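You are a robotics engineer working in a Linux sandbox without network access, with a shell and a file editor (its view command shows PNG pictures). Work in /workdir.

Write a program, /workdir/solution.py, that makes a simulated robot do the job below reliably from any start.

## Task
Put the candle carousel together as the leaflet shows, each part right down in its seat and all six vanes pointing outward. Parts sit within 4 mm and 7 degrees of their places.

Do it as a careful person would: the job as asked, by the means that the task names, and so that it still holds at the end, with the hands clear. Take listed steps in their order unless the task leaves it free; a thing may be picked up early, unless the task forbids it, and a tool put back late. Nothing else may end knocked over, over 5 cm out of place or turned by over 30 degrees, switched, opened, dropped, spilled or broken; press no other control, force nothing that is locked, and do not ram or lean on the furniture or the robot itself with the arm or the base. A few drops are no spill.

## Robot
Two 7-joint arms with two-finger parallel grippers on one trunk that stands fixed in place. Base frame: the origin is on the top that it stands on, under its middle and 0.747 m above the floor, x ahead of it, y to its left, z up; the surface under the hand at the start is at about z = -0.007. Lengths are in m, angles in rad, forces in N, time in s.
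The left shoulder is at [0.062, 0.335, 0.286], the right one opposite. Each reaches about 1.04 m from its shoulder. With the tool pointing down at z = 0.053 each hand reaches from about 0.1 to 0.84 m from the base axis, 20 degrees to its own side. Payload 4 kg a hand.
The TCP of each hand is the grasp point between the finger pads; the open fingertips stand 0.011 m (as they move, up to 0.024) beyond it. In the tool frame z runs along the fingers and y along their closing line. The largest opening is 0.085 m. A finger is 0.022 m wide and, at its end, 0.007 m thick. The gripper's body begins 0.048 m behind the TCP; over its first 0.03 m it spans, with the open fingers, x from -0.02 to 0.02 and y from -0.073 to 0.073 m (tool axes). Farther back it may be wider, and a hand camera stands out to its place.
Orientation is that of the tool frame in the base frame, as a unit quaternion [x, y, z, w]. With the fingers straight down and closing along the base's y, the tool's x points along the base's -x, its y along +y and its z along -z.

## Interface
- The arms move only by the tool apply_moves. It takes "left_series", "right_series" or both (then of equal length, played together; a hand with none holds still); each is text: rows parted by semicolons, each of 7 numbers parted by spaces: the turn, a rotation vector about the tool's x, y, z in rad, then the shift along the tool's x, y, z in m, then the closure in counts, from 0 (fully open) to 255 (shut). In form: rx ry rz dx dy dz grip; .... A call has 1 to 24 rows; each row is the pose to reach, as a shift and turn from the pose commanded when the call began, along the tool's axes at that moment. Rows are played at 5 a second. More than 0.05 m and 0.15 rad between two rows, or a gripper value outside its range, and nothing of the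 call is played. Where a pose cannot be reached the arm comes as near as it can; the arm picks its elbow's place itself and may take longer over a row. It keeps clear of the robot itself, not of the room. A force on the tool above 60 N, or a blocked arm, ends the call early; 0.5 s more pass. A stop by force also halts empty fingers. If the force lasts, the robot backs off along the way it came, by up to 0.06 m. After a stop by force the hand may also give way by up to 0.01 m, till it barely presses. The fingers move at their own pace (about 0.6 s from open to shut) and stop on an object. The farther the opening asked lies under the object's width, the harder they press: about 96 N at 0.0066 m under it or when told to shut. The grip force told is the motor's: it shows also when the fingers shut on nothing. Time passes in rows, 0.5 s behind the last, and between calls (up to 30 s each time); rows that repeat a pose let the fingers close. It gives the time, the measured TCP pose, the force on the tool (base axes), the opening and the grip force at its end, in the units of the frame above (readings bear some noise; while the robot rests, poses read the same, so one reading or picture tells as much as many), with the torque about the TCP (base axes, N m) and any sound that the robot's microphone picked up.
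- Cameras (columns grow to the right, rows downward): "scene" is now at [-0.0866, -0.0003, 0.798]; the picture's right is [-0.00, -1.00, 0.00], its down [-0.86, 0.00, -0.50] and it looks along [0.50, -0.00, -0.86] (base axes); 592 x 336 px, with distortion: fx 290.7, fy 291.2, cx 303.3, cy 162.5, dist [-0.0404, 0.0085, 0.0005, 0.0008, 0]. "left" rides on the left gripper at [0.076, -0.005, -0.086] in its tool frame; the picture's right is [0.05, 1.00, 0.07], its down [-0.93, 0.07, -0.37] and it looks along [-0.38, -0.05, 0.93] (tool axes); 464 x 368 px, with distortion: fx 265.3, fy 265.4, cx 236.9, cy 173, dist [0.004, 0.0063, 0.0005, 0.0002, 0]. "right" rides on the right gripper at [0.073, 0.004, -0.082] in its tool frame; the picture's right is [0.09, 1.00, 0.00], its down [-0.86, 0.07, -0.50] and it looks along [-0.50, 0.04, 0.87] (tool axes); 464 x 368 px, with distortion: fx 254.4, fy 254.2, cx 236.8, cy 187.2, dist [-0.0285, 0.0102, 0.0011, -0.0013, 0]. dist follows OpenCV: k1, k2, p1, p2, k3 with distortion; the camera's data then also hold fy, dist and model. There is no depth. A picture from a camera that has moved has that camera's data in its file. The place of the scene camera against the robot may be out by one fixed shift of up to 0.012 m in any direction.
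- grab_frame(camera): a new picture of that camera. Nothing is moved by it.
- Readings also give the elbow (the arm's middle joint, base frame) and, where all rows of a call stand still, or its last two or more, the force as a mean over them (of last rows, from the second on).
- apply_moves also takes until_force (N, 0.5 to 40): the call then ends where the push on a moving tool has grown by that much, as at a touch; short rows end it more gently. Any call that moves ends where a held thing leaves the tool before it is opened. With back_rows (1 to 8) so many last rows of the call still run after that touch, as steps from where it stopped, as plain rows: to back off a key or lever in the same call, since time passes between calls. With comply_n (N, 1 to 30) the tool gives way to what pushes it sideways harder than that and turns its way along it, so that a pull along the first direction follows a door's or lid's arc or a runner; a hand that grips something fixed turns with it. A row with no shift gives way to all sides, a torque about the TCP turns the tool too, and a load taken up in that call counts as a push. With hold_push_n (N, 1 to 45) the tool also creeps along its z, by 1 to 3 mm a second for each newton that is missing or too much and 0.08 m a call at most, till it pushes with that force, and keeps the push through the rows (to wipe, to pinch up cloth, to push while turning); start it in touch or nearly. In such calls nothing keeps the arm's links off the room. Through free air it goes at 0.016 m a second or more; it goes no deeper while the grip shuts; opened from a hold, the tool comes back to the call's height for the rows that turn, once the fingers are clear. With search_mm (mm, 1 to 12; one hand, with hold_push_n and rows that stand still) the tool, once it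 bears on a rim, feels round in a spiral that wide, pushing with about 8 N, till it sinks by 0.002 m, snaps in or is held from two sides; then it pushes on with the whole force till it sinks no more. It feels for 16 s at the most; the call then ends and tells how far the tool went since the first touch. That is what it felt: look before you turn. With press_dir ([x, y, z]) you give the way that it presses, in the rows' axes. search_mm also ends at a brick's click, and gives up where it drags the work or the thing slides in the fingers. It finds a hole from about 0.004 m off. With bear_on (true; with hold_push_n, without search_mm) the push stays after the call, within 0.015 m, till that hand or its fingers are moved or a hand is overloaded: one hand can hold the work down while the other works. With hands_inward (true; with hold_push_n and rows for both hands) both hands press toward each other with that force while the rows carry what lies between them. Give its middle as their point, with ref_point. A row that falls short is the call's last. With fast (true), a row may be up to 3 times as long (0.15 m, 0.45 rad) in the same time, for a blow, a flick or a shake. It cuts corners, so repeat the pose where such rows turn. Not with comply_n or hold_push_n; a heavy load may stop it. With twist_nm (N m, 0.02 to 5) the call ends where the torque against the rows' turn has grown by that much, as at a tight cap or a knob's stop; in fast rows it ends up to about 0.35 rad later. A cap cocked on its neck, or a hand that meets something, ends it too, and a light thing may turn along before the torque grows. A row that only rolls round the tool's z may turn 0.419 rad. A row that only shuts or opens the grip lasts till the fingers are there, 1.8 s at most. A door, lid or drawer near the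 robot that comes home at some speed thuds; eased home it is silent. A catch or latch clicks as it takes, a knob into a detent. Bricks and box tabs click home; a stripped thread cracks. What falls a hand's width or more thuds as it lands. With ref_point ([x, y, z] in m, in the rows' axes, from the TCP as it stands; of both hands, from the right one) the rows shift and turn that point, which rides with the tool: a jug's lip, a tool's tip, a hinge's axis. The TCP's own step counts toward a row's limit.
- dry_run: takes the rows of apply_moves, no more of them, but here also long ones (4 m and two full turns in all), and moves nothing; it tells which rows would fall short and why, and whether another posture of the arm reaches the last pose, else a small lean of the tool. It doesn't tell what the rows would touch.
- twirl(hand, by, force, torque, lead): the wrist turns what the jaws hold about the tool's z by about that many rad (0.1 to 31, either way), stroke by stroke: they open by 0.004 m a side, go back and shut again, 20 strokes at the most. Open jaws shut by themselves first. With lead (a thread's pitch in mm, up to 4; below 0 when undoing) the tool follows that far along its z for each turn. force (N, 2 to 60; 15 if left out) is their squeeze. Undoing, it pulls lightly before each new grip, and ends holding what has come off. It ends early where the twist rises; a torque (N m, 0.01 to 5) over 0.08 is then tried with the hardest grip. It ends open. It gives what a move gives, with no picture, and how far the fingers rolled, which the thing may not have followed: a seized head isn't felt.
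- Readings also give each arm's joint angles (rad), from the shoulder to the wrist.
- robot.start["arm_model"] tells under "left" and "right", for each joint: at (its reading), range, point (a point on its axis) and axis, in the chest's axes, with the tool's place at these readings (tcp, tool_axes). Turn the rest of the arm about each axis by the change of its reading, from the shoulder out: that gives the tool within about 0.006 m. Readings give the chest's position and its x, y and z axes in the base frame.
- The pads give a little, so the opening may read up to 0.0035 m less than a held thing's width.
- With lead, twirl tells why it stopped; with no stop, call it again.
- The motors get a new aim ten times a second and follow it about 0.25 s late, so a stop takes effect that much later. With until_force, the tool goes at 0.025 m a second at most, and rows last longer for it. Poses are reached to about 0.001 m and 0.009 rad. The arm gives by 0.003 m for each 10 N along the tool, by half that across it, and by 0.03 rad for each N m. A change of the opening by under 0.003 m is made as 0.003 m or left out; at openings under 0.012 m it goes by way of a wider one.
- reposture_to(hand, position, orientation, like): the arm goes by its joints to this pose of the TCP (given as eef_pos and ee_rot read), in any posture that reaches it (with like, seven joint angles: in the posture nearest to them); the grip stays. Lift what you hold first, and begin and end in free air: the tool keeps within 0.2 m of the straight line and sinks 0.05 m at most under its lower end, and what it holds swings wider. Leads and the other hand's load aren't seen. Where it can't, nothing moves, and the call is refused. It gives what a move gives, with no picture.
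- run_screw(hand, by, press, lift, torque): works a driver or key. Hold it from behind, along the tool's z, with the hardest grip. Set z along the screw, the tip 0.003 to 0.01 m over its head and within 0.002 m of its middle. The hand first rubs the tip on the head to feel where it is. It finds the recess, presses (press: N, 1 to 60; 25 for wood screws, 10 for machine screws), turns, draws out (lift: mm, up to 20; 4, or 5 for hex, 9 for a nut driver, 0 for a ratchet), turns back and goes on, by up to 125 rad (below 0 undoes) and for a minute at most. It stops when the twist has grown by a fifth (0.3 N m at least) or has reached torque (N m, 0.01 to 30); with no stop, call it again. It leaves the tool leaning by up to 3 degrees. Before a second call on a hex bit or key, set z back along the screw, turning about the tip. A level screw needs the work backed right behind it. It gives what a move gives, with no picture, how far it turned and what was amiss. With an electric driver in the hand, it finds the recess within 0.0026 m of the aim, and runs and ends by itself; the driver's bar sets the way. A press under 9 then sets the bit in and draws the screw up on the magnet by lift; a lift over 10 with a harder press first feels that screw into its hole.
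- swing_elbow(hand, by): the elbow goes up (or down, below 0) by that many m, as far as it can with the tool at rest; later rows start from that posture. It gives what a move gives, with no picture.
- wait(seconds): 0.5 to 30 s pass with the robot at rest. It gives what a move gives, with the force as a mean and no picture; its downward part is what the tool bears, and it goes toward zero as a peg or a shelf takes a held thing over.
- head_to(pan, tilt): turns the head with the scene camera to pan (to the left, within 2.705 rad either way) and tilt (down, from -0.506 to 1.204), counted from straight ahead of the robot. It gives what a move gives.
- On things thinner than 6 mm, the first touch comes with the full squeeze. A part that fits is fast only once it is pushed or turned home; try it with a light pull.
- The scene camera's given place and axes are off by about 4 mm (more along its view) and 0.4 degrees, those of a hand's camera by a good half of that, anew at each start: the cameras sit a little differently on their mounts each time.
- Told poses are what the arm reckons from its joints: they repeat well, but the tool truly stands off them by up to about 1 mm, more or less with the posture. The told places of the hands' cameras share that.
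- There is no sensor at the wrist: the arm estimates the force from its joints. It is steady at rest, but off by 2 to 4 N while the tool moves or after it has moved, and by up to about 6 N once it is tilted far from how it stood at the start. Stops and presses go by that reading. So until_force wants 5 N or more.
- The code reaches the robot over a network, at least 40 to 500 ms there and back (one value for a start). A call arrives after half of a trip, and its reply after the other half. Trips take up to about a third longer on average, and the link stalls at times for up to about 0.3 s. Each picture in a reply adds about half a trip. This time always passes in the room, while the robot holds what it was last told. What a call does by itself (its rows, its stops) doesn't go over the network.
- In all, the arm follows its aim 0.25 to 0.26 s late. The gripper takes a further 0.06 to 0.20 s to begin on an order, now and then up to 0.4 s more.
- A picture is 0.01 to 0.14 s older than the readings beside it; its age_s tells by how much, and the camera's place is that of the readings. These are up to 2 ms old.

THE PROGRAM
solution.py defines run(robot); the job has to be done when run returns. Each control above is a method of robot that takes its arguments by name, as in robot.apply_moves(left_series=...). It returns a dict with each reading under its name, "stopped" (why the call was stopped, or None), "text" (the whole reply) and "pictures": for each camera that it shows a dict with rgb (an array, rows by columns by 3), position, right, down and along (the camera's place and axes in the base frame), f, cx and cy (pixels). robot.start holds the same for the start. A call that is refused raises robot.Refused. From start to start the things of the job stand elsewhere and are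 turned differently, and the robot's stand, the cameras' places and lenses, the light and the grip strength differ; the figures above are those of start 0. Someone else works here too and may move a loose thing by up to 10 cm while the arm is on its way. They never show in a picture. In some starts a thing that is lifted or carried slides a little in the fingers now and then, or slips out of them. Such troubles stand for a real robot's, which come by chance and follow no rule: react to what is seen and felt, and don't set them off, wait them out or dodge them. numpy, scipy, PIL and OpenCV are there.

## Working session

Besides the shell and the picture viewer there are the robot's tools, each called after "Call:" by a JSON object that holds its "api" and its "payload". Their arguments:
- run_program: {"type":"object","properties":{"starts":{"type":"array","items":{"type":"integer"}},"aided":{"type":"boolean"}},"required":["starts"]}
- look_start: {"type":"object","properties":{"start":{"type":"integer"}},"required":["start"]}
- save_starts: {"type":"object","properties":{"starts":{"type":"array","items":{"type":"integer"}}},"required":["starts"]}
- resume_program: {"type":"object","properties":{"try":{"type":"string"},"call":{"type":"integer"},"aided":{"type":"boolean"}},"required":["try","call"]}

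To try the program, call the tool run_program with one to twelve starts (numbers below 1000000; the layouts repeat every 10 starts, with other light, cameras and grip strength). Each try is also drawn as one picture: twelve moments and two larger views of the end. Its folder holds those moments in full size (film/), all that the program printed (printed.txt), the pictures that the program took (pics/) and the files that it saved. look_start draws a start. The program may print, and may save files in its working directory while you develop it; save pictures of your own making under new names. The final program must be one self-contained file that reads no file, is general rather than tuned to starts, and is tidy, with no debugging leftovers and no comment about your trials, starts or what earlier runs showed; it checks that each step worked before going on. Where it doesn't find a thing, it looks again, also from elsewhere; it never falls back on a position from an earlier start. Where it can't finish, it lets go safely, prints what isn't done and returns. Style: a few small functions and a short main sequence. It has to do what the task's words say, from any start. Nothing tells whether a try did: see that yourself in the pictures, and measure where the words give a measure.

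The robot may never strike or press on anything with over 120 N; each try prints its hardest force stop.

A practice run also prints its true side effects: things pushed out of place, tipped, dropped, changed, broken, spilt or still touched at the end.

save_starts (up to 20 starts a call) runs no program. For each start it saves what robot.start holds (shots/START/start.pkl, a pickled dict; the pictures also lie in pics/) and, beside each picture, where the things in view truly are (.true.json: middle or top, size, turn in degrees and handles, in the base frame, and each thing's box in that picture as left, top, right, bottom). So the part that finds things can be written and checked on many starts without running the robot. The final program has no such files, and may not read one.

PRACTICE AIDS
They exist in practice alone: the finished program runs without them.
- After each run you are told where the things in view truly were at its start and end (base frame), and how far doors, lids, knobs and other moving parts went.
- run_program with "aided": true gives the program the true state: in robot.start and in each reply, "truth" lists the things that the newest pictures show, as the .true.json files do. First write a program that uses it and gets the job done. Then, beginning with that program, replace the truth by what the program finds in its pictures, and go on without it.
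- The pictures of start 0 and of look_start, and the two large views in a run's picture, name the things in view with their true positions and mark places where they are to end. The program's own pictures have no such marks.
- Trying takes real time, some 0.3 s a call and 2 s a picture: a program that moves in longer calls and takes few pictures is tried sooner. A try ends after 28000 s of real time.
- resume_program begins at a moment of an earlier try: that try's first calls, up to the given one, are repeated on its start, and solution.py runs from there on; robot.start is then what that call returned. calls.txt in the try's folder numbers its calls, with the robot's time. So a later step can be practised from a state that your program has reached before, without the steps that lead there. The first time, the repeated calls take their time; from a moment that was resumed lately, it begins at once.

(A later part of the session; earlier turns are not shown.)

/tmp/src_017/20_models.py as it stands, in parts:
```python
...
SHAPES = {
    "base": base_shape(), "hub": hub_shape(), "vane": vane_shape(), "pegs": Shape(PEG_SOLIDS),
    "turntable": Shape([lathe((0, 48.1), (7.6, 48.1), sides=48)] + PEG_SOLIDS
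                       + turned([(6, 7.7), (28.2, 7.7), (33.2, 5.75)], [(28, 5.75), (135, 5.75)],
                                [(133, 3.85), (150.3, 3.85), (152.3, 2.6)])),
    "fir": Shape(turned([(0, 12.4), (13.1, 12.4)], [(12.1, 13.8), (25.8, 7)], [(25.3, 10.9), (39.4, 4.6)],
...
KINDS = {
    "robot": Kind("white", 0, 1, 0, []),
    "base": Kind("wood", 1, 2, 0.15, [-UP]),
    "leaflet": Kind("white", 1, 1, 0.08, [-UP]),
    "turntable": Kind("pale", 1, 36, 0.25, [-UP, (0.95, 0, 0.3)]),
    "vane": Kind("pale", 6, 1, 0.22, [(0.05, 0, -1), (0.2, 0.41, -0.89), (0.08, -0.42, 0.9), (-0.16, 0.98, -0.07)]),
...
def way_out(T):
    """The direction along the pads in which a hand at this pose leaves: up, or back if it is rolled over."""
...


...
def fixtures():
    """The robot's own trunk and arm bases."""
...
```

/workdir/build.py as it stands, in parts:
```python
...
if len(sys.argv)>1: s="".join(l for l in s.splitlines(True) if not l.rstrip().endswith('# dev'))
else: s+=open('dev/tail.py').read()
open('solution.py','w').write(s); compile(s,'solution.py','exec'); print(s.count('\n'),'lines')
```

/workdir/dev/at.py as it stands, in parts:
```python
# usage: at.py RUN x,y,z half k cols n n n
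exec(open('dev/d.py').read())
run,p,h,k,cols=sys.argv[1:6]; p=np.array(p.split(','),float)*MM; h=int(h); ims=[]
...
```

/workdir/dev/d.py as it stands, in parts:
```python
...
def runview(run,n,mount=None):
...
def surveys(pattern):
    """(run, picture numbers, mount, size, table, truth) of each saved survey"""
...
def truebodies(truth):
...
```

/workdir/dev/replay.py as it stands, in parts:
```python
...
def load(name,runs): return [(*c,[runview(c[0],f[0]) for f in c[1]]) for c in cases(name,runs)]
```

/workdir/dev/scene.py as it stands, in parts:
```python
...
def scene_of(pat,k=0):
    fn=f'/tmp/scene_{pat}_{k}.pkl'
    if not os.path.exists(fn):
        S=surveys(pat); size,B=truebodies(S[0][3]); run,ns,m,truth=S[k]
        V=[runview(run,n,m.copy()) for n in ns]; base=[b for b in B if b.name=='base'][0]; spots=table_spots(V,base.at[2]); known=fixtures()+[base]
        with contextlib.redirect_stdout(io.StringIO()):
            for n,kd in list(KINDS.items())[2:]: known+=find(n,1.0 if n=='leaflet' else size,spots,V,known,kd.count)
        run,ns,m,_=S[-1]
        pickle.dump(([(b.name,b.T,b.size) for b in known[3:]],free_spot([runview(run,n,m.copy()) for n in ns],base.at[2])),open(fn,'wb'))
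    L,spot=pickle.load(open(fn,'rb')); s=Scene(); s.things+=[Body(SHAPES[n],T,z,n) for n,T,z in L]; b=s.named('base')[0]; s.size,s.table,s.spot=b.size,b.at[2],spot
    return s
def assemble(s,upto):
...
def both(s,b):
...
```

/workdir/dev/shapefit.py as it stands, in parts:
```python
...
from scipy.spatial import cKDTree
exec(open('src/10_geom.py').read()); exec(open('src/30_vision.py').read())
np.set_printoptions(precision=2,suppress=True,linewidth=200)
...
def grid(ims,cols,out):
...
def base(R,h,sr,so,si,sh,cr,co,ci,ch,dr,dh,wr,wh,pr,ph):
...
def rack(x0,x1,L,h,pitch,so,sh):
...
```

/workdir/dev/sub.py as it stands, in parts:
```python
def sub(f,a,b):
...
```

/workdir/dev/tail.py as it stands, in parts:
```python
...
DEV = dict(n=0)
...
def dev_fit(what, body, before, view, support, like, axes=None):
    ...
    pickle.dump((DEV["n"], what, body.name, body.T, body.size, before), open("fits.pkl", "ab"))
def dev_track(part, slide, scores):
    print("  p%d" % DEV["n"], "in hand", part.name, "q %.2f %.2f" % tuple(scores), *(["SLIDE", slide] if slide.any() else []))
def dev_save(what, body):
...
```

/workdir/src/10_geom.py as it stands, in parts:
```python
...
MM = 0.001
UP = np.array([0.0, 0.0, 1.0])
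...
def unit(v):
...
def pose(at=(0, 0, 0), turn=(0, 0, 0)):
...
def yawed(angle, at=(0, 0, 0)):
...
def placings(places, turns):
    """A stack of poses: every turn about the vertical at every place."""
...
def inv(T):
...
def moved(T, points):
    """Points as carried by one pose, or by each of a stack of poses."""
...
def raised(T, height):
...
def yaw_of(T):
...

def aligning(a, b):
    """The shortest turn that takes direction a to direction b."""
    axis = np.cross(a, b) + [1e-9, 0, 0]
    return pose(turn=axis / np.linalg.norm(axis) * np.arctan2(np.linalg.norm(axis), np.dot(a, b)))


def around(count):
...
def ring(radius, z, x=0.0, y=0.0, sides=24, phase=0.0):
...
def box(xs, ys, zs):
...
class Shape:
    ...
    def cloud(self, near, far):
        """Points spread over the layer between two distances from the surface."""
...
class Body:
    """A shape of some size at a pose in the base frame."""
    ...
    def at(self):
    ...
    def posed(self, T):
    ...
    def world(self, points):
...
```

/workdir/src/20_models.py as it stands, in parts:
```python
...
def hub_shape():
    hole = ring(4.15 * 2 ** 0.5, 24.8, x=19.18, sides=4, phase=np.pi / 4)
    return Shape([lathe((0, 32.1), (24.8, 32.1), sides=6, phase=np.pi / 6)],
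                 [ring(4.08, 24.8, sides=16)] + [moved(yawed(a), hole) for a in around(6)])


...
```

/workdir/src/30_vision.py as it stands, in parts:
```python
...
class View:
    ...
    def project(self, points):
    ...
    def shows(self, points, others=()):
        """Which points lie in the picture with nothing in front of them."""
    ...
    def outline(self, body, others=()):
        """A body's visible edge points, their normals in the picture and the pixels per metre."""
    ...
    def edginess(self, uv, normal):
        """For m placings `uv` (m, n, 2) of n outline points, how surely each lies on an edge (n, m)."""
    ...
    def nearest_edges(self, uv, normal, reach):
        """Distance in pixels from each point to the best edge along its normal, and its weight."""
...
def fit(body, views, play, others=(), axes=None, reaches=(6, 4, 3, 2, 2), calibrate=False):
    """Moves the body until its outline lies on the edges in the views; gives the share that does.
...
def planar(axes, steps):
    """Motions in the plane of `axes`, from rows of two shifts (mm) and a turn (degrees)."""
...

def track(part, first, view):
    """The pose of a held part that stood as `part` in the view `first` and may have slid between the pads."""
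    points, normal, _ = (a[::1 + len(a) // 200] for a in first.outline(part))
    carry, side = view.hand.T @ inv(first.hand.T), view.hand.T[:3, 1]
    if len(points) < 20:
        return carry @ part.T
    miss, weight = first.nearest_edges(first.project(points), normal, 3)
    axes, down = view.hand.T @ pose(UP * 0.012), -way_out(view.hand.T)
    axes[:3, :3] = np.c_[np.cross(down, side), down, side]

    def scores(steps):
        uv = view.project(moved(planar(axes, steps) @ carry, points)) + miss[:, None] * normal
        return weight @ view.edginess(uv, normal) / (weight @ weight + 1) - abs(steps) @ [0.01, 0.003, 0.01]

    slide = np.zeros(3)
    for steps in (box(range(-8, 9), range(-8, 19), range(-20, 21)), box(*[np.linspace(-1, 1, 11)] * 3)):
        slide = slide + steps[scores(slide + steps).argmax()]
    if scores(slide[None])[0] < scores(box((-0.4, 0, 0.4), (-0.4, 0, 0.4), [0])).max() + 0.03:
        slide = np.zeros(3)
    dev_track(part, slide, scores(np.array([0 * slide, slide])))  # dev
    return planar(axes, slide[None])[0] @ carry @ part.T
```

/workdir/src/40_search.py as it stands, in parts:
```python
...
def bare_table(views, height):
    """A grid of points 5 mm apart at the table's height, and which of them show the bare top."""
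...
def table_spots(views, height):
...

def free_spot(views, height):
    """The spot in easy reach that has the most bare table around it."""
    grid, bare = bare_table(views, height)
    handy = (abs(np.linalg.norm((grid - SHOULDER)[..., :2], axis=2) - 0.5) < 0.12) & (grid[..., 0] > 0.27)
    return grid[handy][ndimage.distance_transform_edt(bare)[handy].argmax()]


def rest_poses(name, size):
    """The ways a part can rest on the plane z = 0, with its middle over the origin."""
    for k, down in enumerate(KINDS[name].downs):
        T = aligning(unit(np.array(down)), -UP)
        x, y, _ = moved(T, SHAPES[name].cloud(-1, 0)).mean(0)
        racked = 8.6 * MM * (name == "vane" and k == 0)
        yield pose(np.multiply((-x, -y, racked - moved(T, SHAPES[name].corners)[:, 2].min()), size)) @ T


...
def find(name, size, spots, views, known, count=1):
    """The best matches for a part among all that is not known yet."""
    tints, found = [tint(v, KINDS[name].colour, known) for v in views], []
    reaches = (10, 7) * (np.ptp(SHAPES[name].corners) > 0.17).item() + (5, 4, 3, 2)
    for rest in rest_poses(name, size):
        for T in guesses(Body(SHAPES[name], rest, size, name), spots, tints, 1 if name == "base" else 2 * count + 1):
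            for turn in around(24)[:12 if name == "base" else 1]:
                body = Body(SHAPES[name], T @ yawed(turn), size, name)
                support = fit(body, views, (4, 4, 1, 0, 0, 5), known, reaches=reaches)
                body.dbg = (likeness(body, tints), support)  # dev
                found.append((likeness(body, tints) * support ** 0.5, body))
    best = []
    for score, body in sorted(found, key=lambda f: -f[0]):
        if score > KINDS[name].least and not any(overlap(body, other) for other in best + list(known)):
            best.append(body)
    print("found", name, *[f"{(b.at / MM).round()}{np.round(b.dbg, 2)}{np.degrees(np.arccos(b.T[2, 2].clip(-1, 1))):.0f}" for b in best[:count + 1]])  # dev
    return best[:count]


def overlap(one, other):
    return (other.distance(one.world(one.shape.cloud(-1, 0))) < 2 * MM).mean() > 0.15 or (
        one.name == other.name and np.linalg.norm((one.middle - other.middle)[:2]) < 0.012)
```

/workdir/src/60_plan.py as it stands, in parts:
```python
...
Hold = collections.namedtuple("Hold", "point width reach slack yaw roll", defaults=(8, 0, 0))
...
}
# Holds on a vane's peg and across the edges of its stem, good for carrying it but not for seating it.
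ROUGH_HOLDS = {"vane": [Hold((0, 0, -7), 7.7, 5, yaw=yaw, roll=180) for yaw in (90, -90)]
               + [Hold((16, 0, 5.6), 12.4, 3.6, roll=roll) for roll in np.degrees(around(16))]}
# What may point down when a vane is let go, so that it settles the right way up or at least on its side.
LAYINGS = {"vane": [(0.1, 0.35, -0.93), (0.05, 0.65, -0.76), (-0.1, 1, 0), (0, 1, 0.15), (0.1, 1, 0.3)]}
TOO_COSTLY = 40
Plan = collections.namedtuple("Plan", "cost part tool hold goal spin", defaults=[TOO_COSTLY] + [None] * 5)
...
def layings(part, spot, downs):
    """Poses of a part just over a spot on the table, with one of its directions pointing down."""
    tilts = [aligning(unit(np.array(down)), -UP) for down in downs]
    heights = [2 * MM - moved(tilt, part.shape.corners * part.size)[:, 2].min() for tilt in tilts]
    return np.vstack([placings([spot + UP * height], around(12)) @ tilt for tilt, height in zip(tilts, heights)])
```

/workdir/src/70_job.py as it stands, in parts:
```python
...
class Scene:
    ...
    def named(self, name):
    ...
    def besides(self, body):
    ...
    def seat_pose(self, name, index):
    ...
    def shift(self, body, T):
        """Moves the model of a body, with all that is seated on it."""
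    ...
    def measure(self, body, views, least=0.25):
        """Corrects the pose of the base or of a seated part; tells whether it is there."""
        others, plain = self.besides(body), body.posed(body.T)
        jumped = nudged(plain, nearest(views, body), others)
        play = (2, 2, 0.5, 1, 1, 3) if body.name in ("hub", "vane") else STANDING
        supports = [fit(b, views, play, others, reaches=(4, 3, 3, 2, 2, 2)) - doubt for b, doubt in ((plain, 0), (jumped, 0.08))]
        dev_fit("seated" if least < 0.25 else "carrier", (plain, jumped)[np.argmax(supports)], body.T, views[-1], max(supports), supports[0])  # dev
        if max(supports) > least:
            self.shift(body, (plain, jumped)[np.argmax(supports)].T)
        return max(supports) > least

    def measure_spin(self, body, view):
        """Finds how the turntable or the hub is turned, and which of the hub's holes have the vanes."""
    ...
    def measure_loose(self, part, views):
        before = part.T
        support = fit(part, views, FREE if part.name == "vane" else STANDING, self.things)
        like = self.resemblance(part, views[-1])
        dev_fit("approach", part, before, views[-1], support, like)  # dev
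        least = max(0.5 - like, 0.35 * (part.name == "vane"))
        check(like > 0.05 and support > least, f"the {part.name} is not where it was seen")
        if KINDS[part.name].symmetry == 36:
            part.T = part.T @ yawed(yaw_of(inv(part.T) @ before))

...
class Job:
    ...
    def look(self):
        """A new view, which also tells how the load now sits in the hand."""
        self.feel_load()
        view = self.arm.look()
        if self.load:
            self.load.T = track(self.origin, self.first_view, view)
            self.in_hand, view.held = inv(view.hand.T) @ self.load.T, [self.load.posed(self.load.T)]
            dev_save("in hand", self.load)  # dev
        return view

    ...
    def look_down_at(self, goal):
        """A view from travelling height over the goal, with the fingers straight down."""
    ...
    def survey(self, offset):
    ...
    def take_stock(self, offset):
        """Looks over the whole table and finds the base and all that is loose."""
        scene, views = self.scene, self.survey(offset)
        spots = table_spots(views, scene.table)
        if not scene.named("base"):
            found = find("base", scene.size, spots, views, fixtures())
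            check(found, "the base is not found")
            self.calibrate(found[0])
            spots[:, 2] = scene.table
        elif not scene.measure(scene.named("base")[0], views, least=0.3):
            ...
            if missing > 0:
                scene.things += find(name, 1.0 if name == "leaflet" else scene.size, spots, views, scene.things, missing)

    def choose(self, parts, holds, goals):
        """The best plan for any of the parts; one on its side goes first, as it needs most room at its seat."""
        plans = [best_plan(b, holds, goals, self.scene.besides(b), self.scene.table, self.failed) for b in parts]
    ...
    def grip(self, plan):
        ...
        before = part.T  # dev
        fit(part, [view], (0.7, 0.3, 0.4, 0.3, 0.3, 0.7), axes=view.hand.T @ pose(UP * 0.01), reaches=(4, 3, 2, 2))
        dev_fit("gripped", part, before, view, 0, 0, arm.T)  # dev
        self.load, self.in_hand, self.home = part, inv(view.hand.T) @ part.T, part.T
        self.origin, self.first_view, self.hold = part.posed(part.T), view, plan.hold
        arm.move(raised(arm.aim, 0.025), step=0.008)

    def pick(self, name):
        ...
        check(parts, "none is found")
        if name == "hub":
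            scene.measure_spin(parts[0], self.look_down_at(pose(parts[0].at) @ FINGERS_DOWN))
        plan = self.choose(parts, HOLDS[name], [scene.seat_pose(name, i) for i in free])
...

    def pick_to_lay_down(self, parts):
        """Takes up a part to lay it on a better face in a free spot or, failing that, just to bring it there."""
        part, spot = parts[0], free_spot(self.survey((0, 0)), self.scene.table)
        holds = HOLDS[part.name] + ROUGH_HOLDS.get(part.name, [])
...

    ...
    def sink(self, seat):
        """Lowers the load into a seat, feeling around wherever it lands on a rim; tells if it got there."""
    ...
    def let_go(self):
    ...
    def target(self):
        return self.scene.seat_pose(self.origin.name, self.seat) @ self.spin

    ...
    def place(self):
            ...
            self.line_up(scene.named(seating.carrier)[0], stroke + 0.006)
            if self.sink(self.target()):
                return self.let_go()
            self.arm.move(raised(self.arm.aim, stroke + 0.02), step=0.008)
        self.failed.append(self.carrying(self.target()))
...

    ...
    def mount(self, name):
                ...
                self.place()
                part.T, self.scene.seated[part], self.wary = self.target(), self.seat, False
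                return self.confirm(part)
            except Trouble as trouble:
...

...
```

```bash
cd /workdir && python dev/brief.py 023_start121 | cut -c1-900; grep -nE '^  p(6[0-9]|7[0-9]|8[0-9]) |PUSH candle' runs/023_start121/printed.txt | sed -E 's/ +/ /g' | cut -c1-90 | head -80
```

```text
# runs/023_start121/  |turn@0 size 0.998 -0.6 |fir@159 <MISSED candle p20 MISSED candle p20> <fir: a part has been moved> |fir@172 <MISSED candle p29 MISSED post p29> -1.5 |snow@280 5.5 -1.4 |cand@343 -1.4 |cand@396 -1.2 |cand@451 -0.3 |cand@507 S0.6,-6.,1.6 S0.,-7.2,-1.2 S0.6,-8.8,1. S1.2,-8.,4.2 S1.6,-1.4,5.2 13. 4.9 5.1 5. 4.7 4.9 5. 4.7 S0.8,-8.,5.8 S1.6,-7.,0.4 S0.4,-8.8,3. S0.,-4.8,-3.6 6.7 6.6 6.9 7.8 6.2 7. 7.8 S2.6,-5.4,-0.8 S1.8,-8.,2. S1.2,-7.6,8.4 S0.,-8.8,-0.6 8.5 8.4 8.5 8.5 8.7 8.6 8.6 <candle: it does not go down into its seat> |cand@677 S-2.6,-3.8,-3.2 S-2.4,-4.6,-5. S-2.6,-3.8,-1.6 S6.4,14.4,-2.4 S3.6,0.8,-4. 11.2 11.1 10.5 11. -1.1 |post@786 -0.2 |post@833 -0.2 |beam@875 -0.4 |hub@928 -0.9 |vane@975 -0.3 |vane@1024 -0.1 |vane@1078 -0.3 |vane@1127 cost8 -0.3 |vane@1182 cost6 -0.1 |vane@1229 cost3 -0.2
201: PUSH candle 0 [ 0.7 -0. -1.4]
235: PUSH candle 0 [-0.2 0.2 -1.2]
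262: p60 in hand candle q 0.90 0.90
263: p60 carrier base q 0.58 0.58 [-0. -0.2 0.5] [ 0. 0. -0.]
265: p61 in hand candle q 0.89 0.89
266: p61 carrier base q 0.53 0.53 [ 0.3 0.1 -0.2] [ 0. 0. -0.1]
269: PUSH candle 0 [-0.2 -0.2 -0.3]
276: p62 seated candle q 0.64 0.64 [ 0.8 -0.3 0.1] [-0. 0. 0.]
281: p63 approach candle q 0.72 0.52 [ 0.2 -0.4 -0. ] [-0. -0. -0.3]
284: p64 approach candle q 0.72 0.39 [ 0. -0.1 0.1] [ 0. -0. 0.]
288: p65 gripped candle q 0.00 0.00 [0. 0. 0.] [ 0. -0. 0.]
292: p66 in hand candle q 1.44 1.78 SLIDE [ 0.6 -6. 1.6]
294: p66 carrier base q 0.62 0.62 [-1.2 1.2 0.1] [ 0. 0. -0.4]
296: p67 in hand candle q 1.51 1.90 SLIDE [ 0. -7.2 -1.2]
297: p67 carrier base q 0.54 0.54 [ 0.6 -0.3 -0.2] [ 0. -0. -0.]
299: p68 in hand candle q 1.43 1.78 SLIDE [ 0.6 -8.8 1. ]
300: p68 carrier base q 0.55 0.55 [-0.1 -0.2 -0.1] [ 0. 0. -0.]
302: p69 in hand candle q 1.35 1.67 SLIDE [ 1.2 -8. 4.2]
303: p69 carrier base q 0.53 0.53 [ 0.3 -0.5 0.2] [ 0. 0. -0.2]
305: p70 in hand candle q 1.58 1.74 SLIDE [ 1.6 -1.4 5.2]
306: p70 carrier base q 0.53 0.53 [ 0.3 -1.5 0. ] [ 0. -0. -0.4]
309: PUSH candle 0 [ 0.3 -0. 13. ]
312: PUSH candle 1 [-0.7 0.9 4.9]
315: PUSH candle 1 [-0.4 1. 5.1]
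318: PUSH candle 2 [ 0.2 -1.1 5. ]
321: PUSH candle 3 [-1. 2.2 4.7]
324: PUSH candle 4 [ 0.7 -1.6 4.9]
327: PUSH candle 5 [-0.9 -0.6 5. ]
330: PUSH candle 6 [1.2 0.8 4.7]
332: p71 in hand candle q 1.58 1.86 SLIDE [ 0.8 -8. 5.8]
333: p71 carrier base q 0.09 0.09 [ 5.3 -5.1 0.3] [ 0. -0. -5.1]
335: p72 in hand candle q 1.53 1.72 SLIDE [ 1.6 -7. 0.4]
336: p72 carrier base q 0.22 0.22 [-0.4 -0.8 -0.1] [-0. 0. -0.4]
338: p73 in hand candle q 1.55 1.80 SLIDE [ 0.4 -8.8 3. ]
339: p73 carrier base q 0.54 0.54 [-0.5 -1.7 -0.2] [ 0. 0. -0.6]
341: p74 in hand candle q 1.53 1.69 SLIDE [ 0. -4.8 -3.6]
342: p74 carrier base q 0.55 0.55 [ 0.5 -0.2 0.1] [ 0. 0. -0.3]
345: PUSH candle 0 [-0.6 -0.7 6.7]
348: PUSH candle 1 [-0.4 1.1 6.6]
351: PUSH candle 2 [ 1.1 -1.8 6.9]
354: PUSH candle 3 [-1.5 3. 7.8]
357: PUSH candle 4 [ 0.6 -2.4 6.2]
360: PUSH candle 5 [-0.4 -0.8 7. ]
363: PUSH candle 6 [1.4 0.8 7.8]
365: p75 in hand candle q 1.67 1.78 SLIDE [ 2.6 -5.4 -0.8]
366: p75 carrier base q 0.57 0.57 [ 0.2 1.9 -0.3] [0. 0. 0.1]
368: p76 in hand candle q 1.57 1.79 SLIDE [ 1.8 -8. 2. ]
369: p76 carrier base q 0.53 0.53 [0.1 0.1 0.3] [ 0. 0. -0.]
371: p77 in hand candle q 1.46 1.82 SLIDE [ 1.2 -7.6 8.4]
372: p77 carrier base q 0.55 0.55 [-0.1 -0.7 0. ] [0. 0. 0.1]
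374: p78 in hand candle q 1.46 1.67 SLIDE [ 0. -8.8 -0.6]
375: p78 carrier base q 0.44 0.36 [ 0.9 -1.8 -0.1] [ 0. -0. -0.9]
378: PUSH candle 0 [-0.1 -0.1 8.5]
381: PUSH candle 1 [-1. 0.8 8.4]
384: PUSH candle 2 [ 1. -0.3 8.5]
387: PUSH candle 3 [-1.7 1.4 8.5]
390: PUSH candle 4 [ 1.7 -2.1 8.7]
393: PUSH candle 5 [-1. -0.9 8.6]
396: PUSH candle 6 [0.7 0.7 8.6]
417: p85 carrier base q 0.62 0.62 [-0.2 1.9 -0.2] [0. 0. 0.1]
428: p86 approach candle q 0.68 0.46 [ 0.2 -0.3 0. ] [ 0. -0. 0.2]
431: p87 approach candle q 0.65 0.35 [ 0.1 -0. 0.1] [ 0. -0. 0.6]
435: p88 gripped candle q 0.00 0.00 [ 0.1 -0.1 0. ] [ 0. -0. -0.]
439: p89 in hand candle q 1.75 2.09 SLIDE [-2.6 -3.8 -3.2]
441: p89 carrier base q 0.66 0.66 [-0.3 -0.7 0.7] [-0. 0. 0.]
456: PUSH candle 0 [-0.5 -0.2 11.2]
459: PUSH candle 1 [ 1.2 -1. 11.1]
462: PUSH candle 2 [-0.7 1.3 10.5]
465: PUSH candle 3 [ 1.4 -2.2 11. ]
468: PUSH candle 4 [-1. 2.1 -1.1]
```

```bash
cd /workdir && export OMP_NUM_THREADS=1 OPENBLAS_NUM_THREADS=1 && cat > /tmp/a.py <<'E'
exec(open('dev/d.py').read())
ims=[]
for n in (58,65,88,66,89,60):
    v=runview('023_start121',n); im=np.ascontiguousarray(v.rgb); cv2.putText(im,str(n),(3,16),0,.6,(255,255,0),2); ims.append(im)
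grid(ims,3,'v/s.png')
E
python /tmp/a.py
```

```text
(no output)
```

View /workdir/v/s.png

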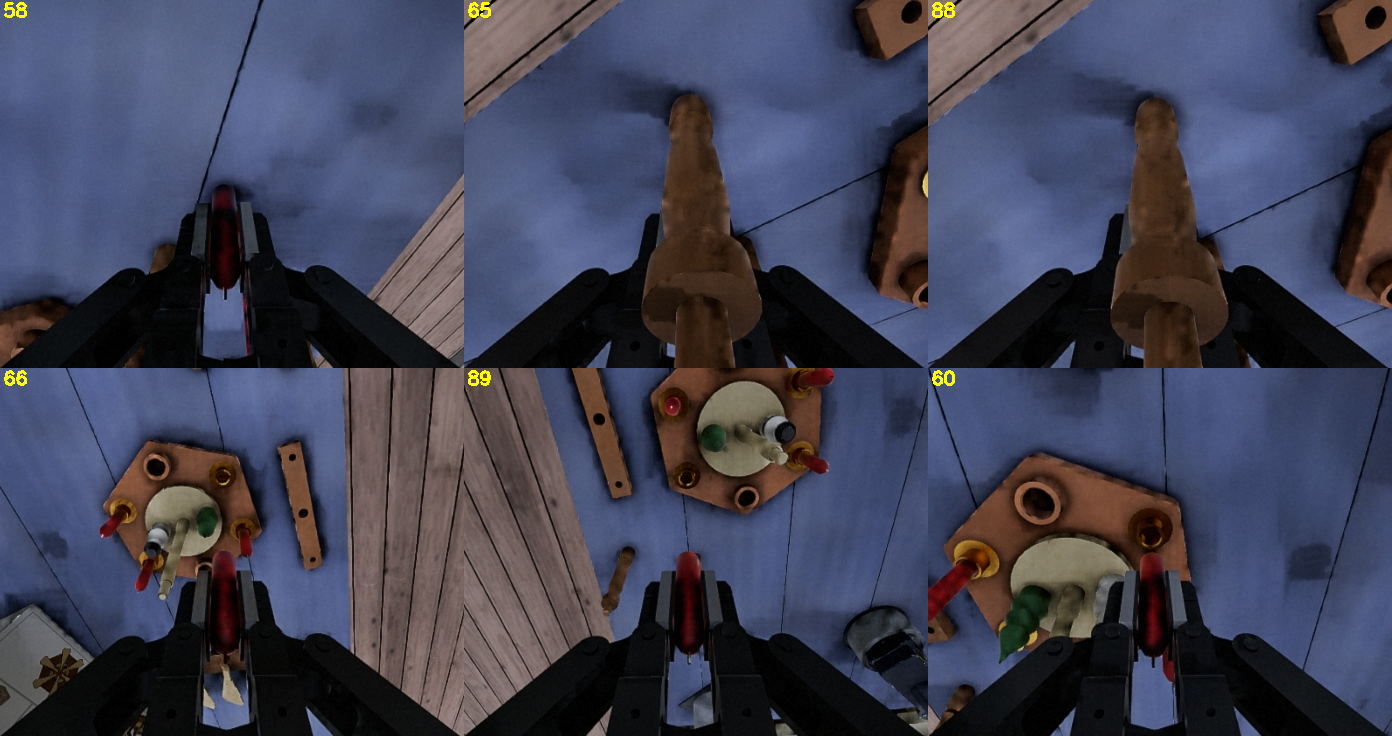

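```bash
cd /workdir && grep -c "slipped out" runs/01[0-9]*/printed.txt runs/02[0-3]*/printed.txt | awk -F: '$2>0{n++} END{print n, NR}'; grep "slipped out" runs/01[0-9]*/printed.txt runs/02[0-3]*/printed.txt | sed -E 's#runs/##; s#/printed.txt##; s/: it.*//' | tr '\n' ' '; ls -d runs/0[12]* | sed 's#runs/##' | tr '\n' ' '
```

```text
7 54
011_start58:vane 016_start54:vane 017_start114:vane 017_start114:vane 023_start103:beam 023_start114:hub 023_start115:hub 023_start120:vane 010_start40 010_start41 010_start42 010_start43 010_start44 010_start45 010_start46 010_start48 011_start47 011_start49 011_start50 011_start51 011_start52 011_start53 011_start54 011_start55 011_start56 011_start58 013_start1005 013_start1025 013_start54 013_start55 013_start56 013_start58 014_start55 015_start55 016_start54 016_start55 016_start64 016_start74 017_start100 017_start101 017_start102 017_start103 017_start104 017_start105 017_start106 017_start107 017_start108 017_start109 017_start114 017_start115 018_start100 018_start115 019_start114 020_start114 021_start104 022_start104 023_start103 023_start114 023_start115 023_start120 023_start121 023_start122 024_start114 
```

```bash
cd /workdir && cp -r src /tmp/src_023 && cat > /tmp/e.py <<'E'
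exec(open('dev/sub.py').read())
f='src/30_vision.py'
s=open(f).read(); i=s.index('def track(')
open(f,'w').write(s[:i]+'''def evidence(body, views, others):
    """By how much more of the body's outline lies on edges in the views than chance would have it."""
    outlines = [(view, *view.outline(body, others)) for view in views]
    return sum((view.nearest_edges(view.project(points), normal, 2)[1] - 0.2).sum()
               for view, points, normal, _ in outlines if len(points))


class Tracker:
    """Follows a part that may slide between the pads, from the view in which it was gripped."""

    def __init__(self, part, view, others):
        self.T, self.hand = part.T, view.hand.T
        self.points, self.normal, _ = (a[::1 + len(a) // 200] for a in view.outline(part))
        if len(self.points):
            miss, weight = view.nearest_edges(view.project(self.points), self.normal, 3)
            seen = view.shows(self.points, others)
            self.miss, self.weight = (miss * seen)[:, None] * self.normal, np.where(seen, weight, 0.6)

    def locate(self, view):
        carry, side = view.hand.T @ inv(self.hand), view.hand.T[:3, 1]
        if len(self.points) < 20:
            return carry @ self.T
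        axes, down = view.hand.T @ pose(UP * 0.012), -way_out(view.hand.T)
        axes[:3, :3] = np.c_[np.cross(down, side), down, side]

        def scores(steps):
            edges = view.edginess(view.project(moved(planar(axes, steps) @ carry, self.points)) + self.miss, self.normal)
            return self.weight @ edges / (self.weight @ self.weight + 1) - abs(steps) @ [0.01, 0.003, 0.01]

        slide = np.zeros(3)
        for steps in (box(range(-8, 9), range(-2, 19), range(-20, 21)), box(*[np.linspace(-1, 1, 11)] * 3)):
            slide = slide + steps[scores(slide + steps).argmax()]
        if scores(slide[None])[0] < scores(box((-0.4, 0, 0.4), (-0.4, 0, 0.4), [0])).max() + 0.03:
            slide = np.zeros(3)
        dev_track(slide, scores(np.array([0 * slide, slide])))  # dev
        return planar(axes, slide[None])[0] @ carry @ self.T
''')
sub('dev/tail.py','''def dev_track(part, slide, scores):
    print("  p%d" % DEV["n"], "in hand", part.name,''','''def dev_track(slide, scores):
    print("  p%d" % DEV["n"], "in hand", "load",''')

f='src/10_geom.py'
sub(f,'''def aligning(a, b):''','''def unspun(T, like):
    """The pose, turned about its own z to face as another does."""
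    return T @ yawed(yaw_of(inv(T) @ like))


def aligning(a, b):''')

f='src/20_models.py'
sub(f,'''                 [ring(4.08, 24.8, sides=16)] + [moved(yawed(a), hole) for a in around(6)])''',
'''                 [ring(4.08, 24.8, sides=16)] + [moved(yawed(a), hole) for a in around(6)], [ring(4.08, 0, sides=16)])''')

f='src/40_search.py'
sub(f,'''def free_spot(views, height):
    """The spot in easy reach that has the most bare table around it."""
    grid, bare = bare_table(views, height)
''','''def free_spot(views, height, known):
    """The spot in easy reach that has the most bare table around it."""
    grid, bare = bare_table(views, height)
    for body in known:
        cells = (body.world(body.shape.corners) - grid[0, 0])[:, :2] / (5 * MM)
        cv2.fillConvexPoly(bare, cv2.convexHull(np.int32(cells)), 0)
''')
sub(f,'''def overlap(one, other):''','''def right_way_up(hub, views, others):
    """The hub's pose or that pose turned over, by which face shows the holes for the vanes."""
    over = hub.T @ pose(UP * hub.shape.corners[:, 2].max() * hub.size, (np.pi, 0, 0))
    return max(hub.T, over, key=lambda T: evidence(hub.posed(T), views, others))


def overlap(one, other):''')

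f='src/60_plan.py'
sub(f,'''# Holds on a vane's peg and across the edges of its stem, good for carrying it but not for seating it.
ROUGH_HOLDS = {"vane": [Hold((0, 0, -7), 7.7, 5, yaw=yaw, roll=180) for yaw in (90, -90)]
               + [Hold((16, 0, 5.6), 12.4, 3.6, roll=roll) for roll in np.degrees(around(16))]}
# What may point down when a vane is let go, so that it settles the right way up or at least on its side.
LAYINGS = {"vane": [(0.1, 0.35, -0.93), (0.05, 0.65, -0.76), (-0.1, 1, 0), (0, 1, 0.15), (0.1, 1, 0.3)]}
''','''# Holds that are good for carrying a part but not for seating it.
ROUGH_HOLDS = {
    "beam": [Hold((0, 0, 5.5), 11.1, -3, roll=roll) for roll in (90, -90)],
    "hub": [Hold((0, 0, 12.4), width, 5, yaw=yaw, roll=roll) for roll in (0, 180) for width, yaw in ((64.2, 0), (55.6, 90))],
    "vane": [Hold((0, 0, -7), 7.7, 5, yaw=yaw, roll=180) for yaw in (90, -90)]
    + [Hold((16, 0, 5.6), 12.4, 3.6, roll=roll) for roll in np.degrees(around(16))],
}
# What may point down when a part is let go, so that it settles the right way up or at least on its side.
LAYINGS = {
    "beam": [-UP, (0, 0.7, -0.7), (0, 0.8, -0.6)],
    "hub": [-UP, (0.4, 0, -0.9), (0.7, 0, -0.7), (1, 0, 0)],
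    "vane": [(0.1, 0.35, -0.93), (0.05, 0.65, -0.76), (-0.1, 1, 0), (0, 1, 0.15), (0.1, 1, 0.3)],
}
''')
sub(f,'''    tilts = [aligning(unit(np.array(down)), -UP) for down in downs]
    heights = [2 * MM - moved(tilt, part.shape.corners * part.size)[:, 2].min() for tilt in tilts]
    return np.vstack([placings([spot + UP * height], around(12)) @ tilt for tilt, height in zip(tilts, heights)])''',
'''    return np.vstack([placings([spot + UP * 2 * MM], around(12)) @ resting(part.name, part.size, down) for down in downs])''')
f='src/40_search.py'
sub(f,'''def rest_poses(name, size):
    """The ways a part can rest on the plane z = 0, with its middle over the origin."""
    for k, down in enumerate(KINDS[name].downs):
        T = aligning(unit(np.array(down)), -UP)
        x, y, _ = moved(T, SHAPES[name].cloud(-1, 0)).mean(0)
        racked = 8.6 * MM * (name == "vane" and k == 0)
        yield pose(np.multiply((-x, -y, racked - moved(T, SHAPES[name].corners)[:, 2].min()), size)) @ T
''','''def resting(name, size, down):
    """The pose of a part on the plane z = 0, with its middle over the origin and one of its directions down."""
    T = aligning(unit(np.array(down)), -UP)
    x, y, _ = moved(T, SHAPES[name].cloud(-1, 0)).mean(0)
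    return pose(np.multiply((x, y, moved(T, SHAPES[name].corners)[:, 2].min()), -size)) @ T


def rest_poses(name, size):
    """The ways a part can rest on the table; the first of a vane is in the rack."""
    return [raised(resting(name, size, down), 8.6 * MM * size * (name == "vane" and k == 0))
            for k, down in enumerate(KINDS[name].downs)]
''')

f='src/70_job.py'
sub(f,'''        if max(supports) > least:
            self.shift(body, (plain, jumped)[np.argmax(supports)].T)
        return max(supports) > least
''','''        if max(supports) <= least:
            return False
        best = (plain, jumped)[np.argmax(supports)]
        if body.name == "turntable":
            disc, best = best, Body(SHAPES["pegs"], unspun(best.T, body.T), self.size)
            fit(best, views, (0, 0, 0, 0, 0, 3), others + [disc.posed(best.T)], reaches=(4, 3, 2))
            dev_fit("pegs", body.posed(best.T), body.T, views[-1], 0, 0)  # dev
        self.shift(body, best.T)
        return True
''')
sub(f,'''            part.T = part.T @ yawed(yaw_of(inv(part.T) @ before))''','''            part.T = unspun(part.T, before)''')
sub(f,'''track(self.origin, self.first_view, view)''','''self.tracker.locate(view)''')
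sub(f,'''        fit(part, [view], (0.7, 0.3, 0.4, 0.3, 0.3, 0.7), axes=view.hand.T @ pose(UP * 0.01), reaches=(4, 3, 2, 2))''',
'''        others = self.scene.besides(part)
        fit(part, [view], (0.7, 0.3, 0.4, 0.3, 0.3, 0.7), others, view.hand.T @ pose(UP * 0.01), reaches=(4, 3, 2, 2))''')
sub(f,'''        self.origin, self.first_view, self.hold = part.posed(part.T), view, plan.hold''','''        self.tracker, self.hold = Tracker(part, view, others), plan.hold''')
sub(f,'''        return self.scene.seat_pose(self.origin.name, self.seat) @ self.spin''','''        return self.scene.seat_pose(self.load.name, self.seat) @ self.spin''')
sub(f,'''                part.T, self.scene.seated[part], self.wary = self.target(), self.seat, False
''','''                self.wary = False
''')
sub(f,'''            if self.sink(self.target()):
                return self.let_go()''','''            if self.sink(self.target()):
                self.load.T, scene.seated[self.load] = self.target(), self.seat
                return self.let_go()''')
sub(f,'''free_spot(self.survey((0, 0)), self.scene.table)''','''free_spot(self.survey((0, 0)), self.scene.table, self.scene.things)''')
sub(f,'''                scene.things += find(name, 1.0 if name == "leaflet" else scene.size, spots, views, scene.things, missing)
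''','''                scene.things += find(name, 1.0 if name == "leaflet" else scene.size, spots, views, scene.things, missing)
        for hub in set(scene.named("hub")) - {self.load, *scene.seated}:
            hub.T = right_way_up(hub, views, scene.besides(hub))
''')
sub(f,'''        if name == "hub":
            scene.measure_spin''','''        if name == "hub" and abs(parts[0].T[2, 2]) > 0.9:
            scene.measure_spin''')
sub('dev/scene.py','for n in ns],base.at[2])),','for n in ns],base.at[2],known)),')
E
python /tmp/e.py && python build.py && cat > /tmp/a.py <<'E'
exec(open('dev/d.py').read())
import io
S=[s for p in ('017','023') for s in surveys(p)]
for run,ns,m,truth in S:
    h=[t for t in truth if t['name']=='vane hub']
    if not h or h[0]['centre'][2]>.1: continue
    if ns[0]>1 and not run.endswith(('023_start115','023_start114')): continue
    size,B=truebodies(truth); base=[b for b in B if b.name=='base'][0]
    V=[runview(run,n,m.copy()) for n in ns]; known=fixtures()+[b for b in B if b.name!='hub']
    c=np.array(h[0]['centre']); spots=table_spots(V,base.at[2]); spots=spots[np.linalg.norm((spots-c)[:,:2],axis=1)<.06]
    with contextlib.redirect_stdout(io.StringIO()): F=find('hub',size,spots,V,known)
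    hub=F[0]; over=hub.T @ pose(UP * hub.shape.corners[:, 2].max() * hub.size, (np.pi, 0, 0))
    print(run,ns[0],h[0]['tilt'],h[0]['yaw'],hub.T[:3,2].round(2),'dyaw',round((np.degrees(yaw_of(hub.T))-h[0]['yaw']+30)%60-30),[round(evidence(hub.posed(T),V,known)) for T in (hub.T,over)],flush=True)
E
export OMP_NUM_THREADS=1 OPENBLAS_NUM_THREADS=1; time python /tmp/a.py
```

```text
1325 lines
017_start100 1 0 -156.0 [ 0. -0.  1.] dyaw 1 [1289, 832]
017_start101 1 0 -47.0 [ 0. -0.  1.] dyaw 1 [1616, 1042]
017_start102 1 0 172.0 [ 0. -0.  1.] dyaw 0 [1255, 797]
017_start103 1 0 -142.0 [ 0. -0.  1.] dyaw 0 [1364, 836]
017_start104 1 0 -1.0 [ 0. -0.  1.] dyaw 0 [1551, 964]
017_start105 1 0 -99.0 [ 0. -0.  1.] dyaw 0 [1817, 1123]
017_start106 1 0 -149.0 [ 0. -0.  1.] dyaw 1 [1685, 1023]
017_start107 1 0 154.0 [ 0. -0.  1.] dyaw 0 [1512, 945]
017_start108 1 0 -16.0 [ 0. -0.  1.] dyaw -1 [1343, 851]
017_start109 1 0 -142.0 [ 0. -0.  1.] dyaw 1 [1227, 822]
017_start114 1 0 -1.0 [ 0. -0.  1.] dyaw 0 [1602, 1011]
017_start115 1 0 -99.0 [ 0. -0.  1.] dyaw 0 [1428, 890]
023_start103 1 0 -142.0 [ 0. -0.  1.] dyaw 0 [1374, 848]
023_start114 1 0 -1.0 [ 0. -0.  1.] dyaw -1 [1568, 977]
023_start114 86 0 6.0 [ 0. -0.  1.] dyaw 0 [1583, 991]
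023_start115 1 0 -99.0 [ 0. -0.  1.] dyaw 0 [1431, 902]
023_start115 86 90 127.0 [0.79 0.61 0.  ] dyaw 1 [783, 875]
023_start115 94 90 127.0 [-0.79 -0.61 -0.  ] dyaw 1 [855, 754]
023_start115 101 90 127.0 [-0.8 -0.6  0. ] dyaw 0 [881, 693]
023_start115 109 90 127.0 [-0.79 -0.61 -0.  ] dyaw 1 [864, 755]
023_start115 116 90 127.0 [-0.8 -0.6  0. ] dyaw 0 [1130, 934]
023_start115 124 90 127.0 [-0.79 -0.61 -0.  ] dyaw 1 [853, 757]
023_start115 131 90 127.0 [-0.79 -0.61  0.  ] dyaw 0 [1035, 924]
023_start115 139 90 127.0 [-0.79 -0.61 -0.  ] dyaw 0 [891, 783]
023_start115 146 90 127.0 [-0.8  -0.61 -0.  ] dyaw 0 [753, 724]
023_start115 154 90 127.0 [-0.79 -0.61 -0.  ] dyaw 1 [882, 771]
023_start115 161 90 127.0 [-0.79 -0.61 -0.  ] dyaw 1 [891, 791]
023_start115 169 90 127.0 [-0.79 -0.61 -0.  ] dyaw 1 [855, 743]
023_start115 176 90 127.0 [-0.79 -0.61  0.  ] dyaw 0 [891, 687]
023_start115 184 90 127.0 [-0.79 -0.61 -0.  ] dyaw 1 [881, 765]
023_start115 191 90 127.0 [-0.79 -0.61 -0.  ] dyaw 1 [1138, 948]
023_start115 199 90 127.0 [0.79 0.61 0.  ] dyaw 1 [755, 856]
023_start115 206 90 127.0 [-0.79 -0.61 -0.  ] dyaw 1 [1039, 919]
023_start115 214 90 127.0 [0.79 0.61 0.  ] dyaw 0 [759, 855]
023_start115 221 90 127.0 [-0.79 -0.61 -0.  ] dyaw 0 [797, 747]
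023_start115 229 90 127.0 [0.79 0.61 0.  ] dyaw 1 [763, 876]
023_start115 236 90 127.0 [-0.79 -0.61 -0.  ] dyaw 1 [864, 764]
023_start115 244 90 127.0 [0.79 0.61 0.  ] dyaw 1 [752, 853]
023_start120 1 0 -156.0 [ 0. -0.  1.] dyaw 24 [711, 592]
023_start121 1 0 -47.0 [ 0. -0.  1.] dyaw -26 [787, 597]
023_start122 1 0 172.0 [ 0. -0.  1.] dyaw 0 [1327, 812]
real	1m33.353s
user	1m31.596s
sys	0m1.493s
```

```bash
cd /workdir && cat > /tmp/e.py <<'E'
exec(open('dev/sub.py').read())
sub('src/40_search.py','around(24)[:12 if name == "base" else 1]','around(24)[:{"base": 12, "hub": 4}.get(name, 1)]')
sub('src/70_job.py','''        if name == "hub" and abs(parts[0].T[2, 2]) > 0.9:
            scene.measure_spin(parts[0], self.look_down_at(pose(parts[0].at) @ FINGERS_DOWN))
''','')
E
python /tmp/e.py; export OMP_NUM_THREADS=1 OPENBLAS_NUM_THREADS=1; sed -i "s/for p in ('017','023')/for p in ('023',)/; s/if ns\[0\]>1 and not run.endswith(('023_start115','023_start114')): continue/if ns[0]>1 and not (run.endswith('115') and ns[0]<125): continue/" /tmp/a.py; python /tmp/a.py &
cat > /tmp/b.py <<'E'
exec(open('dev/scene.py').read())
rng=np.random.default_rng(0)
for lay in (0,3,5,8):
  for name,downs in (('hub',[(1,0,0),UP]),('beam',[(0,1,0)])):
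    s=scene_of(f'017_start10{lay}'); b=s.named(name)[0]; at=b.at.copy(); assemble(s,name)
    for d in downs:
        for k in range(2):
            b.T=yawed(rng.uniform(0,6.3),at*[1,1,0]+UP*s.table)@resting(name,s.size,d); p,q=both(s,b)
            if q.part and not p.part: print('      lay down',np.round(LAYINGS[name][q.goal//12],1))
E
python /tmp/b.py > /tmp/b.txt; wait; cat /tmp/b.txt
```

```text
023_start103 1 0 -142.0 [ 0. -0.  1.] dyaw 0 [1374, 848]
023_start114 1 0 -1.0 [ 0. -0.  1.] dyaw 0 [1574, 982]
023_start115 1 0 -99.0 [ 0. -0.  1.] dyaw 0 [1431, 902]
023_start115 86 90 127.0 [0.79 0.61 0.  ] dyaw 1 [783, 875]
023_start115 94 90 127.0 [-0.79 -0.61 -0.  ] dyaw 1 [855, 754]
023_start115 101 90 127.0 [-0.8 -0.6  0. ] dyaw 0 [881, 693]
023_start115 109 90 127.0 [-0.79 -0.61 -0.  ] dyaw 1 [864, 755]
023_start115 116 90 127.0 [-0.8 -0.6  0. ] dyaw 0 [1130, 934]
023_start115 124 90 127.0 [-0.79 -0.61 -0.  ] dyaw 1 [853, 757]
023_start120 1 0 -156.0 [ 0. -0.  1.] dyaw 0 [1294, 820]
023_start121 1 0 -47.0 [ 0. -0.  1.] dyaw 0 [1465, 914]
023_start122 1 0 172.0 [ 0. -0.  1.] dyaw 0 [1327, 813]
   hub [ 493. -320.   20.] 90 | direct none | lay 4.5 x0 yaw0 roll0 pitch60 tilt30 goal20  1s
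      lay down [ 0.4  0.  -0.9]
   hub [ 487. -340.   20.] 90 | direct none | lay 13.9 x0 yaw0 roll180 pitch50 tilt40 goal46  0s
      lay down [1 0 0]
   hub [ 486. -329.   17.] 180 | direct none | lay 13.8 x0 yaw0 roll180 pitch-19 tilt40 goal46  1s
      lay down [1 0 0]
   hub [ 486. -329.   17.] 180 | direct none | lay 13.3 x0 yaw0 roll180 pitch-14 tilt30 goal44  1s
      lay down [1 0 0]
   beam [ 551. -104.    5.] 90 | direct none | lay 6.4 x0 yaw0 roll90 pitch0 tilt0 goal17  1s
      lay down [ 0.   0.7 -0.7]
   beam [ 553. -107.    5.] 90 | direct none | lay 6.5 x0 yaw0 roll90 pitch0 tilt0 goal17  1s
      lay down [ 0.   0.7 -0.7]
   hub [ 595. -153.   26.] 90 | direct none | lay 2.8 x0 yaw0 roll0 pitch30 tilt60 goal6  1s
      lay down [-0. -0. -1.]
   hub [ 587. -148.   26.] 90 | direct none | lay 3.8 x0 yaw0 roll0 pitch40 tilt50 goal20  1s
      lay down [ 0.4  0.  -0.9]
   hub [ 585. -161.   23.] 180 | direct none | lay 13.7 x0 yaw0 roll180 pitch19 tilt40 goal45  1s
      lay down [1 0 0]
   hub [ 586. -161.   23.] 180 | direct none | lay 13.6 x0 yaw0 roll180 pitch19 tilt40 goal45  1s
      lay down [1 0 0]
   beam [568.  -0.  11.] 90 | direct none | lay 6.8 x0 yaw0 roll90 pitch-10 tilt10 goal17  1s
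      lay down [ 0.   0.7 -0.7]
   beam [572.  -5.  11.] 90 | direct none | lay 6.8 x0 yaw0 roll-90 pitch-10 tilt10 goal17  0s
      lay down [ 0.   0.7 -0.7]
   hub [ 590. -106.   20.] 90 | direct none | lay 3.3 x0 yaw0 roll0 pitch40 tilt50 goal6  0s
      lay down [-0. -0. -1.]
   hub [ 586. -118.   20.] 90 | direct none | lay 13.8 x0 yaw0 roll180 pitch50 tilt40 goal45  0s
      lay down [1 0 0]
   hub [ 598. -116.   17.] 180 | direct none | lay 13.2 x0 yaw90 roll180 pitch26 tilt30 goal45  1s
      lay down [1 0 0]
   hub [ 598. -115.   17.] 180 | direct none | lay 13.2 x0 yaw90 roll180 pitch-26 tilt30 goal45  1s
      lay down [1 0 0]
   beam [427. -12.   5.] 90 | direct none | lay 6.4 x0 yaw0 roll90 pitch0 tilt0 goal18  1s
      lay down [ 0.   0.7 -0.7]
   beam [432.  -3.   5.] 90 | direct none | lay 6.4 x0 yaw0 roll90 pitch0 tilt0 goal18  1s
      lay down [ 0.   0.7 -0.7]
   hub [625. -87.  18.] 90 | direct none | lay 3.0 x0 yaw0 roll0 pitch40 tilt50 goal3  0s
      lay down [-0. -0. -1.]
   hub [632. -81.  18.] 90 | direct none | lay 2.6 x0 yaw0 roll0 pitch20 tilt70 goal8  0s
      lay down [-0. -0. -1.]
   hub [621. -76.  15.] 180 | direct none | lay 13.6 x0 yaw0 roll180 pitch19 tilt40 goal43  1s
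      lay down [1 0 0]
   hub [621. -75.  15.] 180 | direct none | lay 13.6 x0 yaw0 roll180 pitch19 tilt40 goal43  1s
      lay down [1 0 0]
   beam [472.  40.   3.] 90 | direct none | lay 6.4 x0 yaw0 roll90 pitch0 tilt0 goal16  0s
      lay down [ 0.   0.7 -0.7]
   beam [472.  40.   3.] 90 | direct none | lay 6.4 x0 yaw0 roll90 pitch0 tilt0 goal16  0s
      lay down [ 0.   0.7 -0.7]
```

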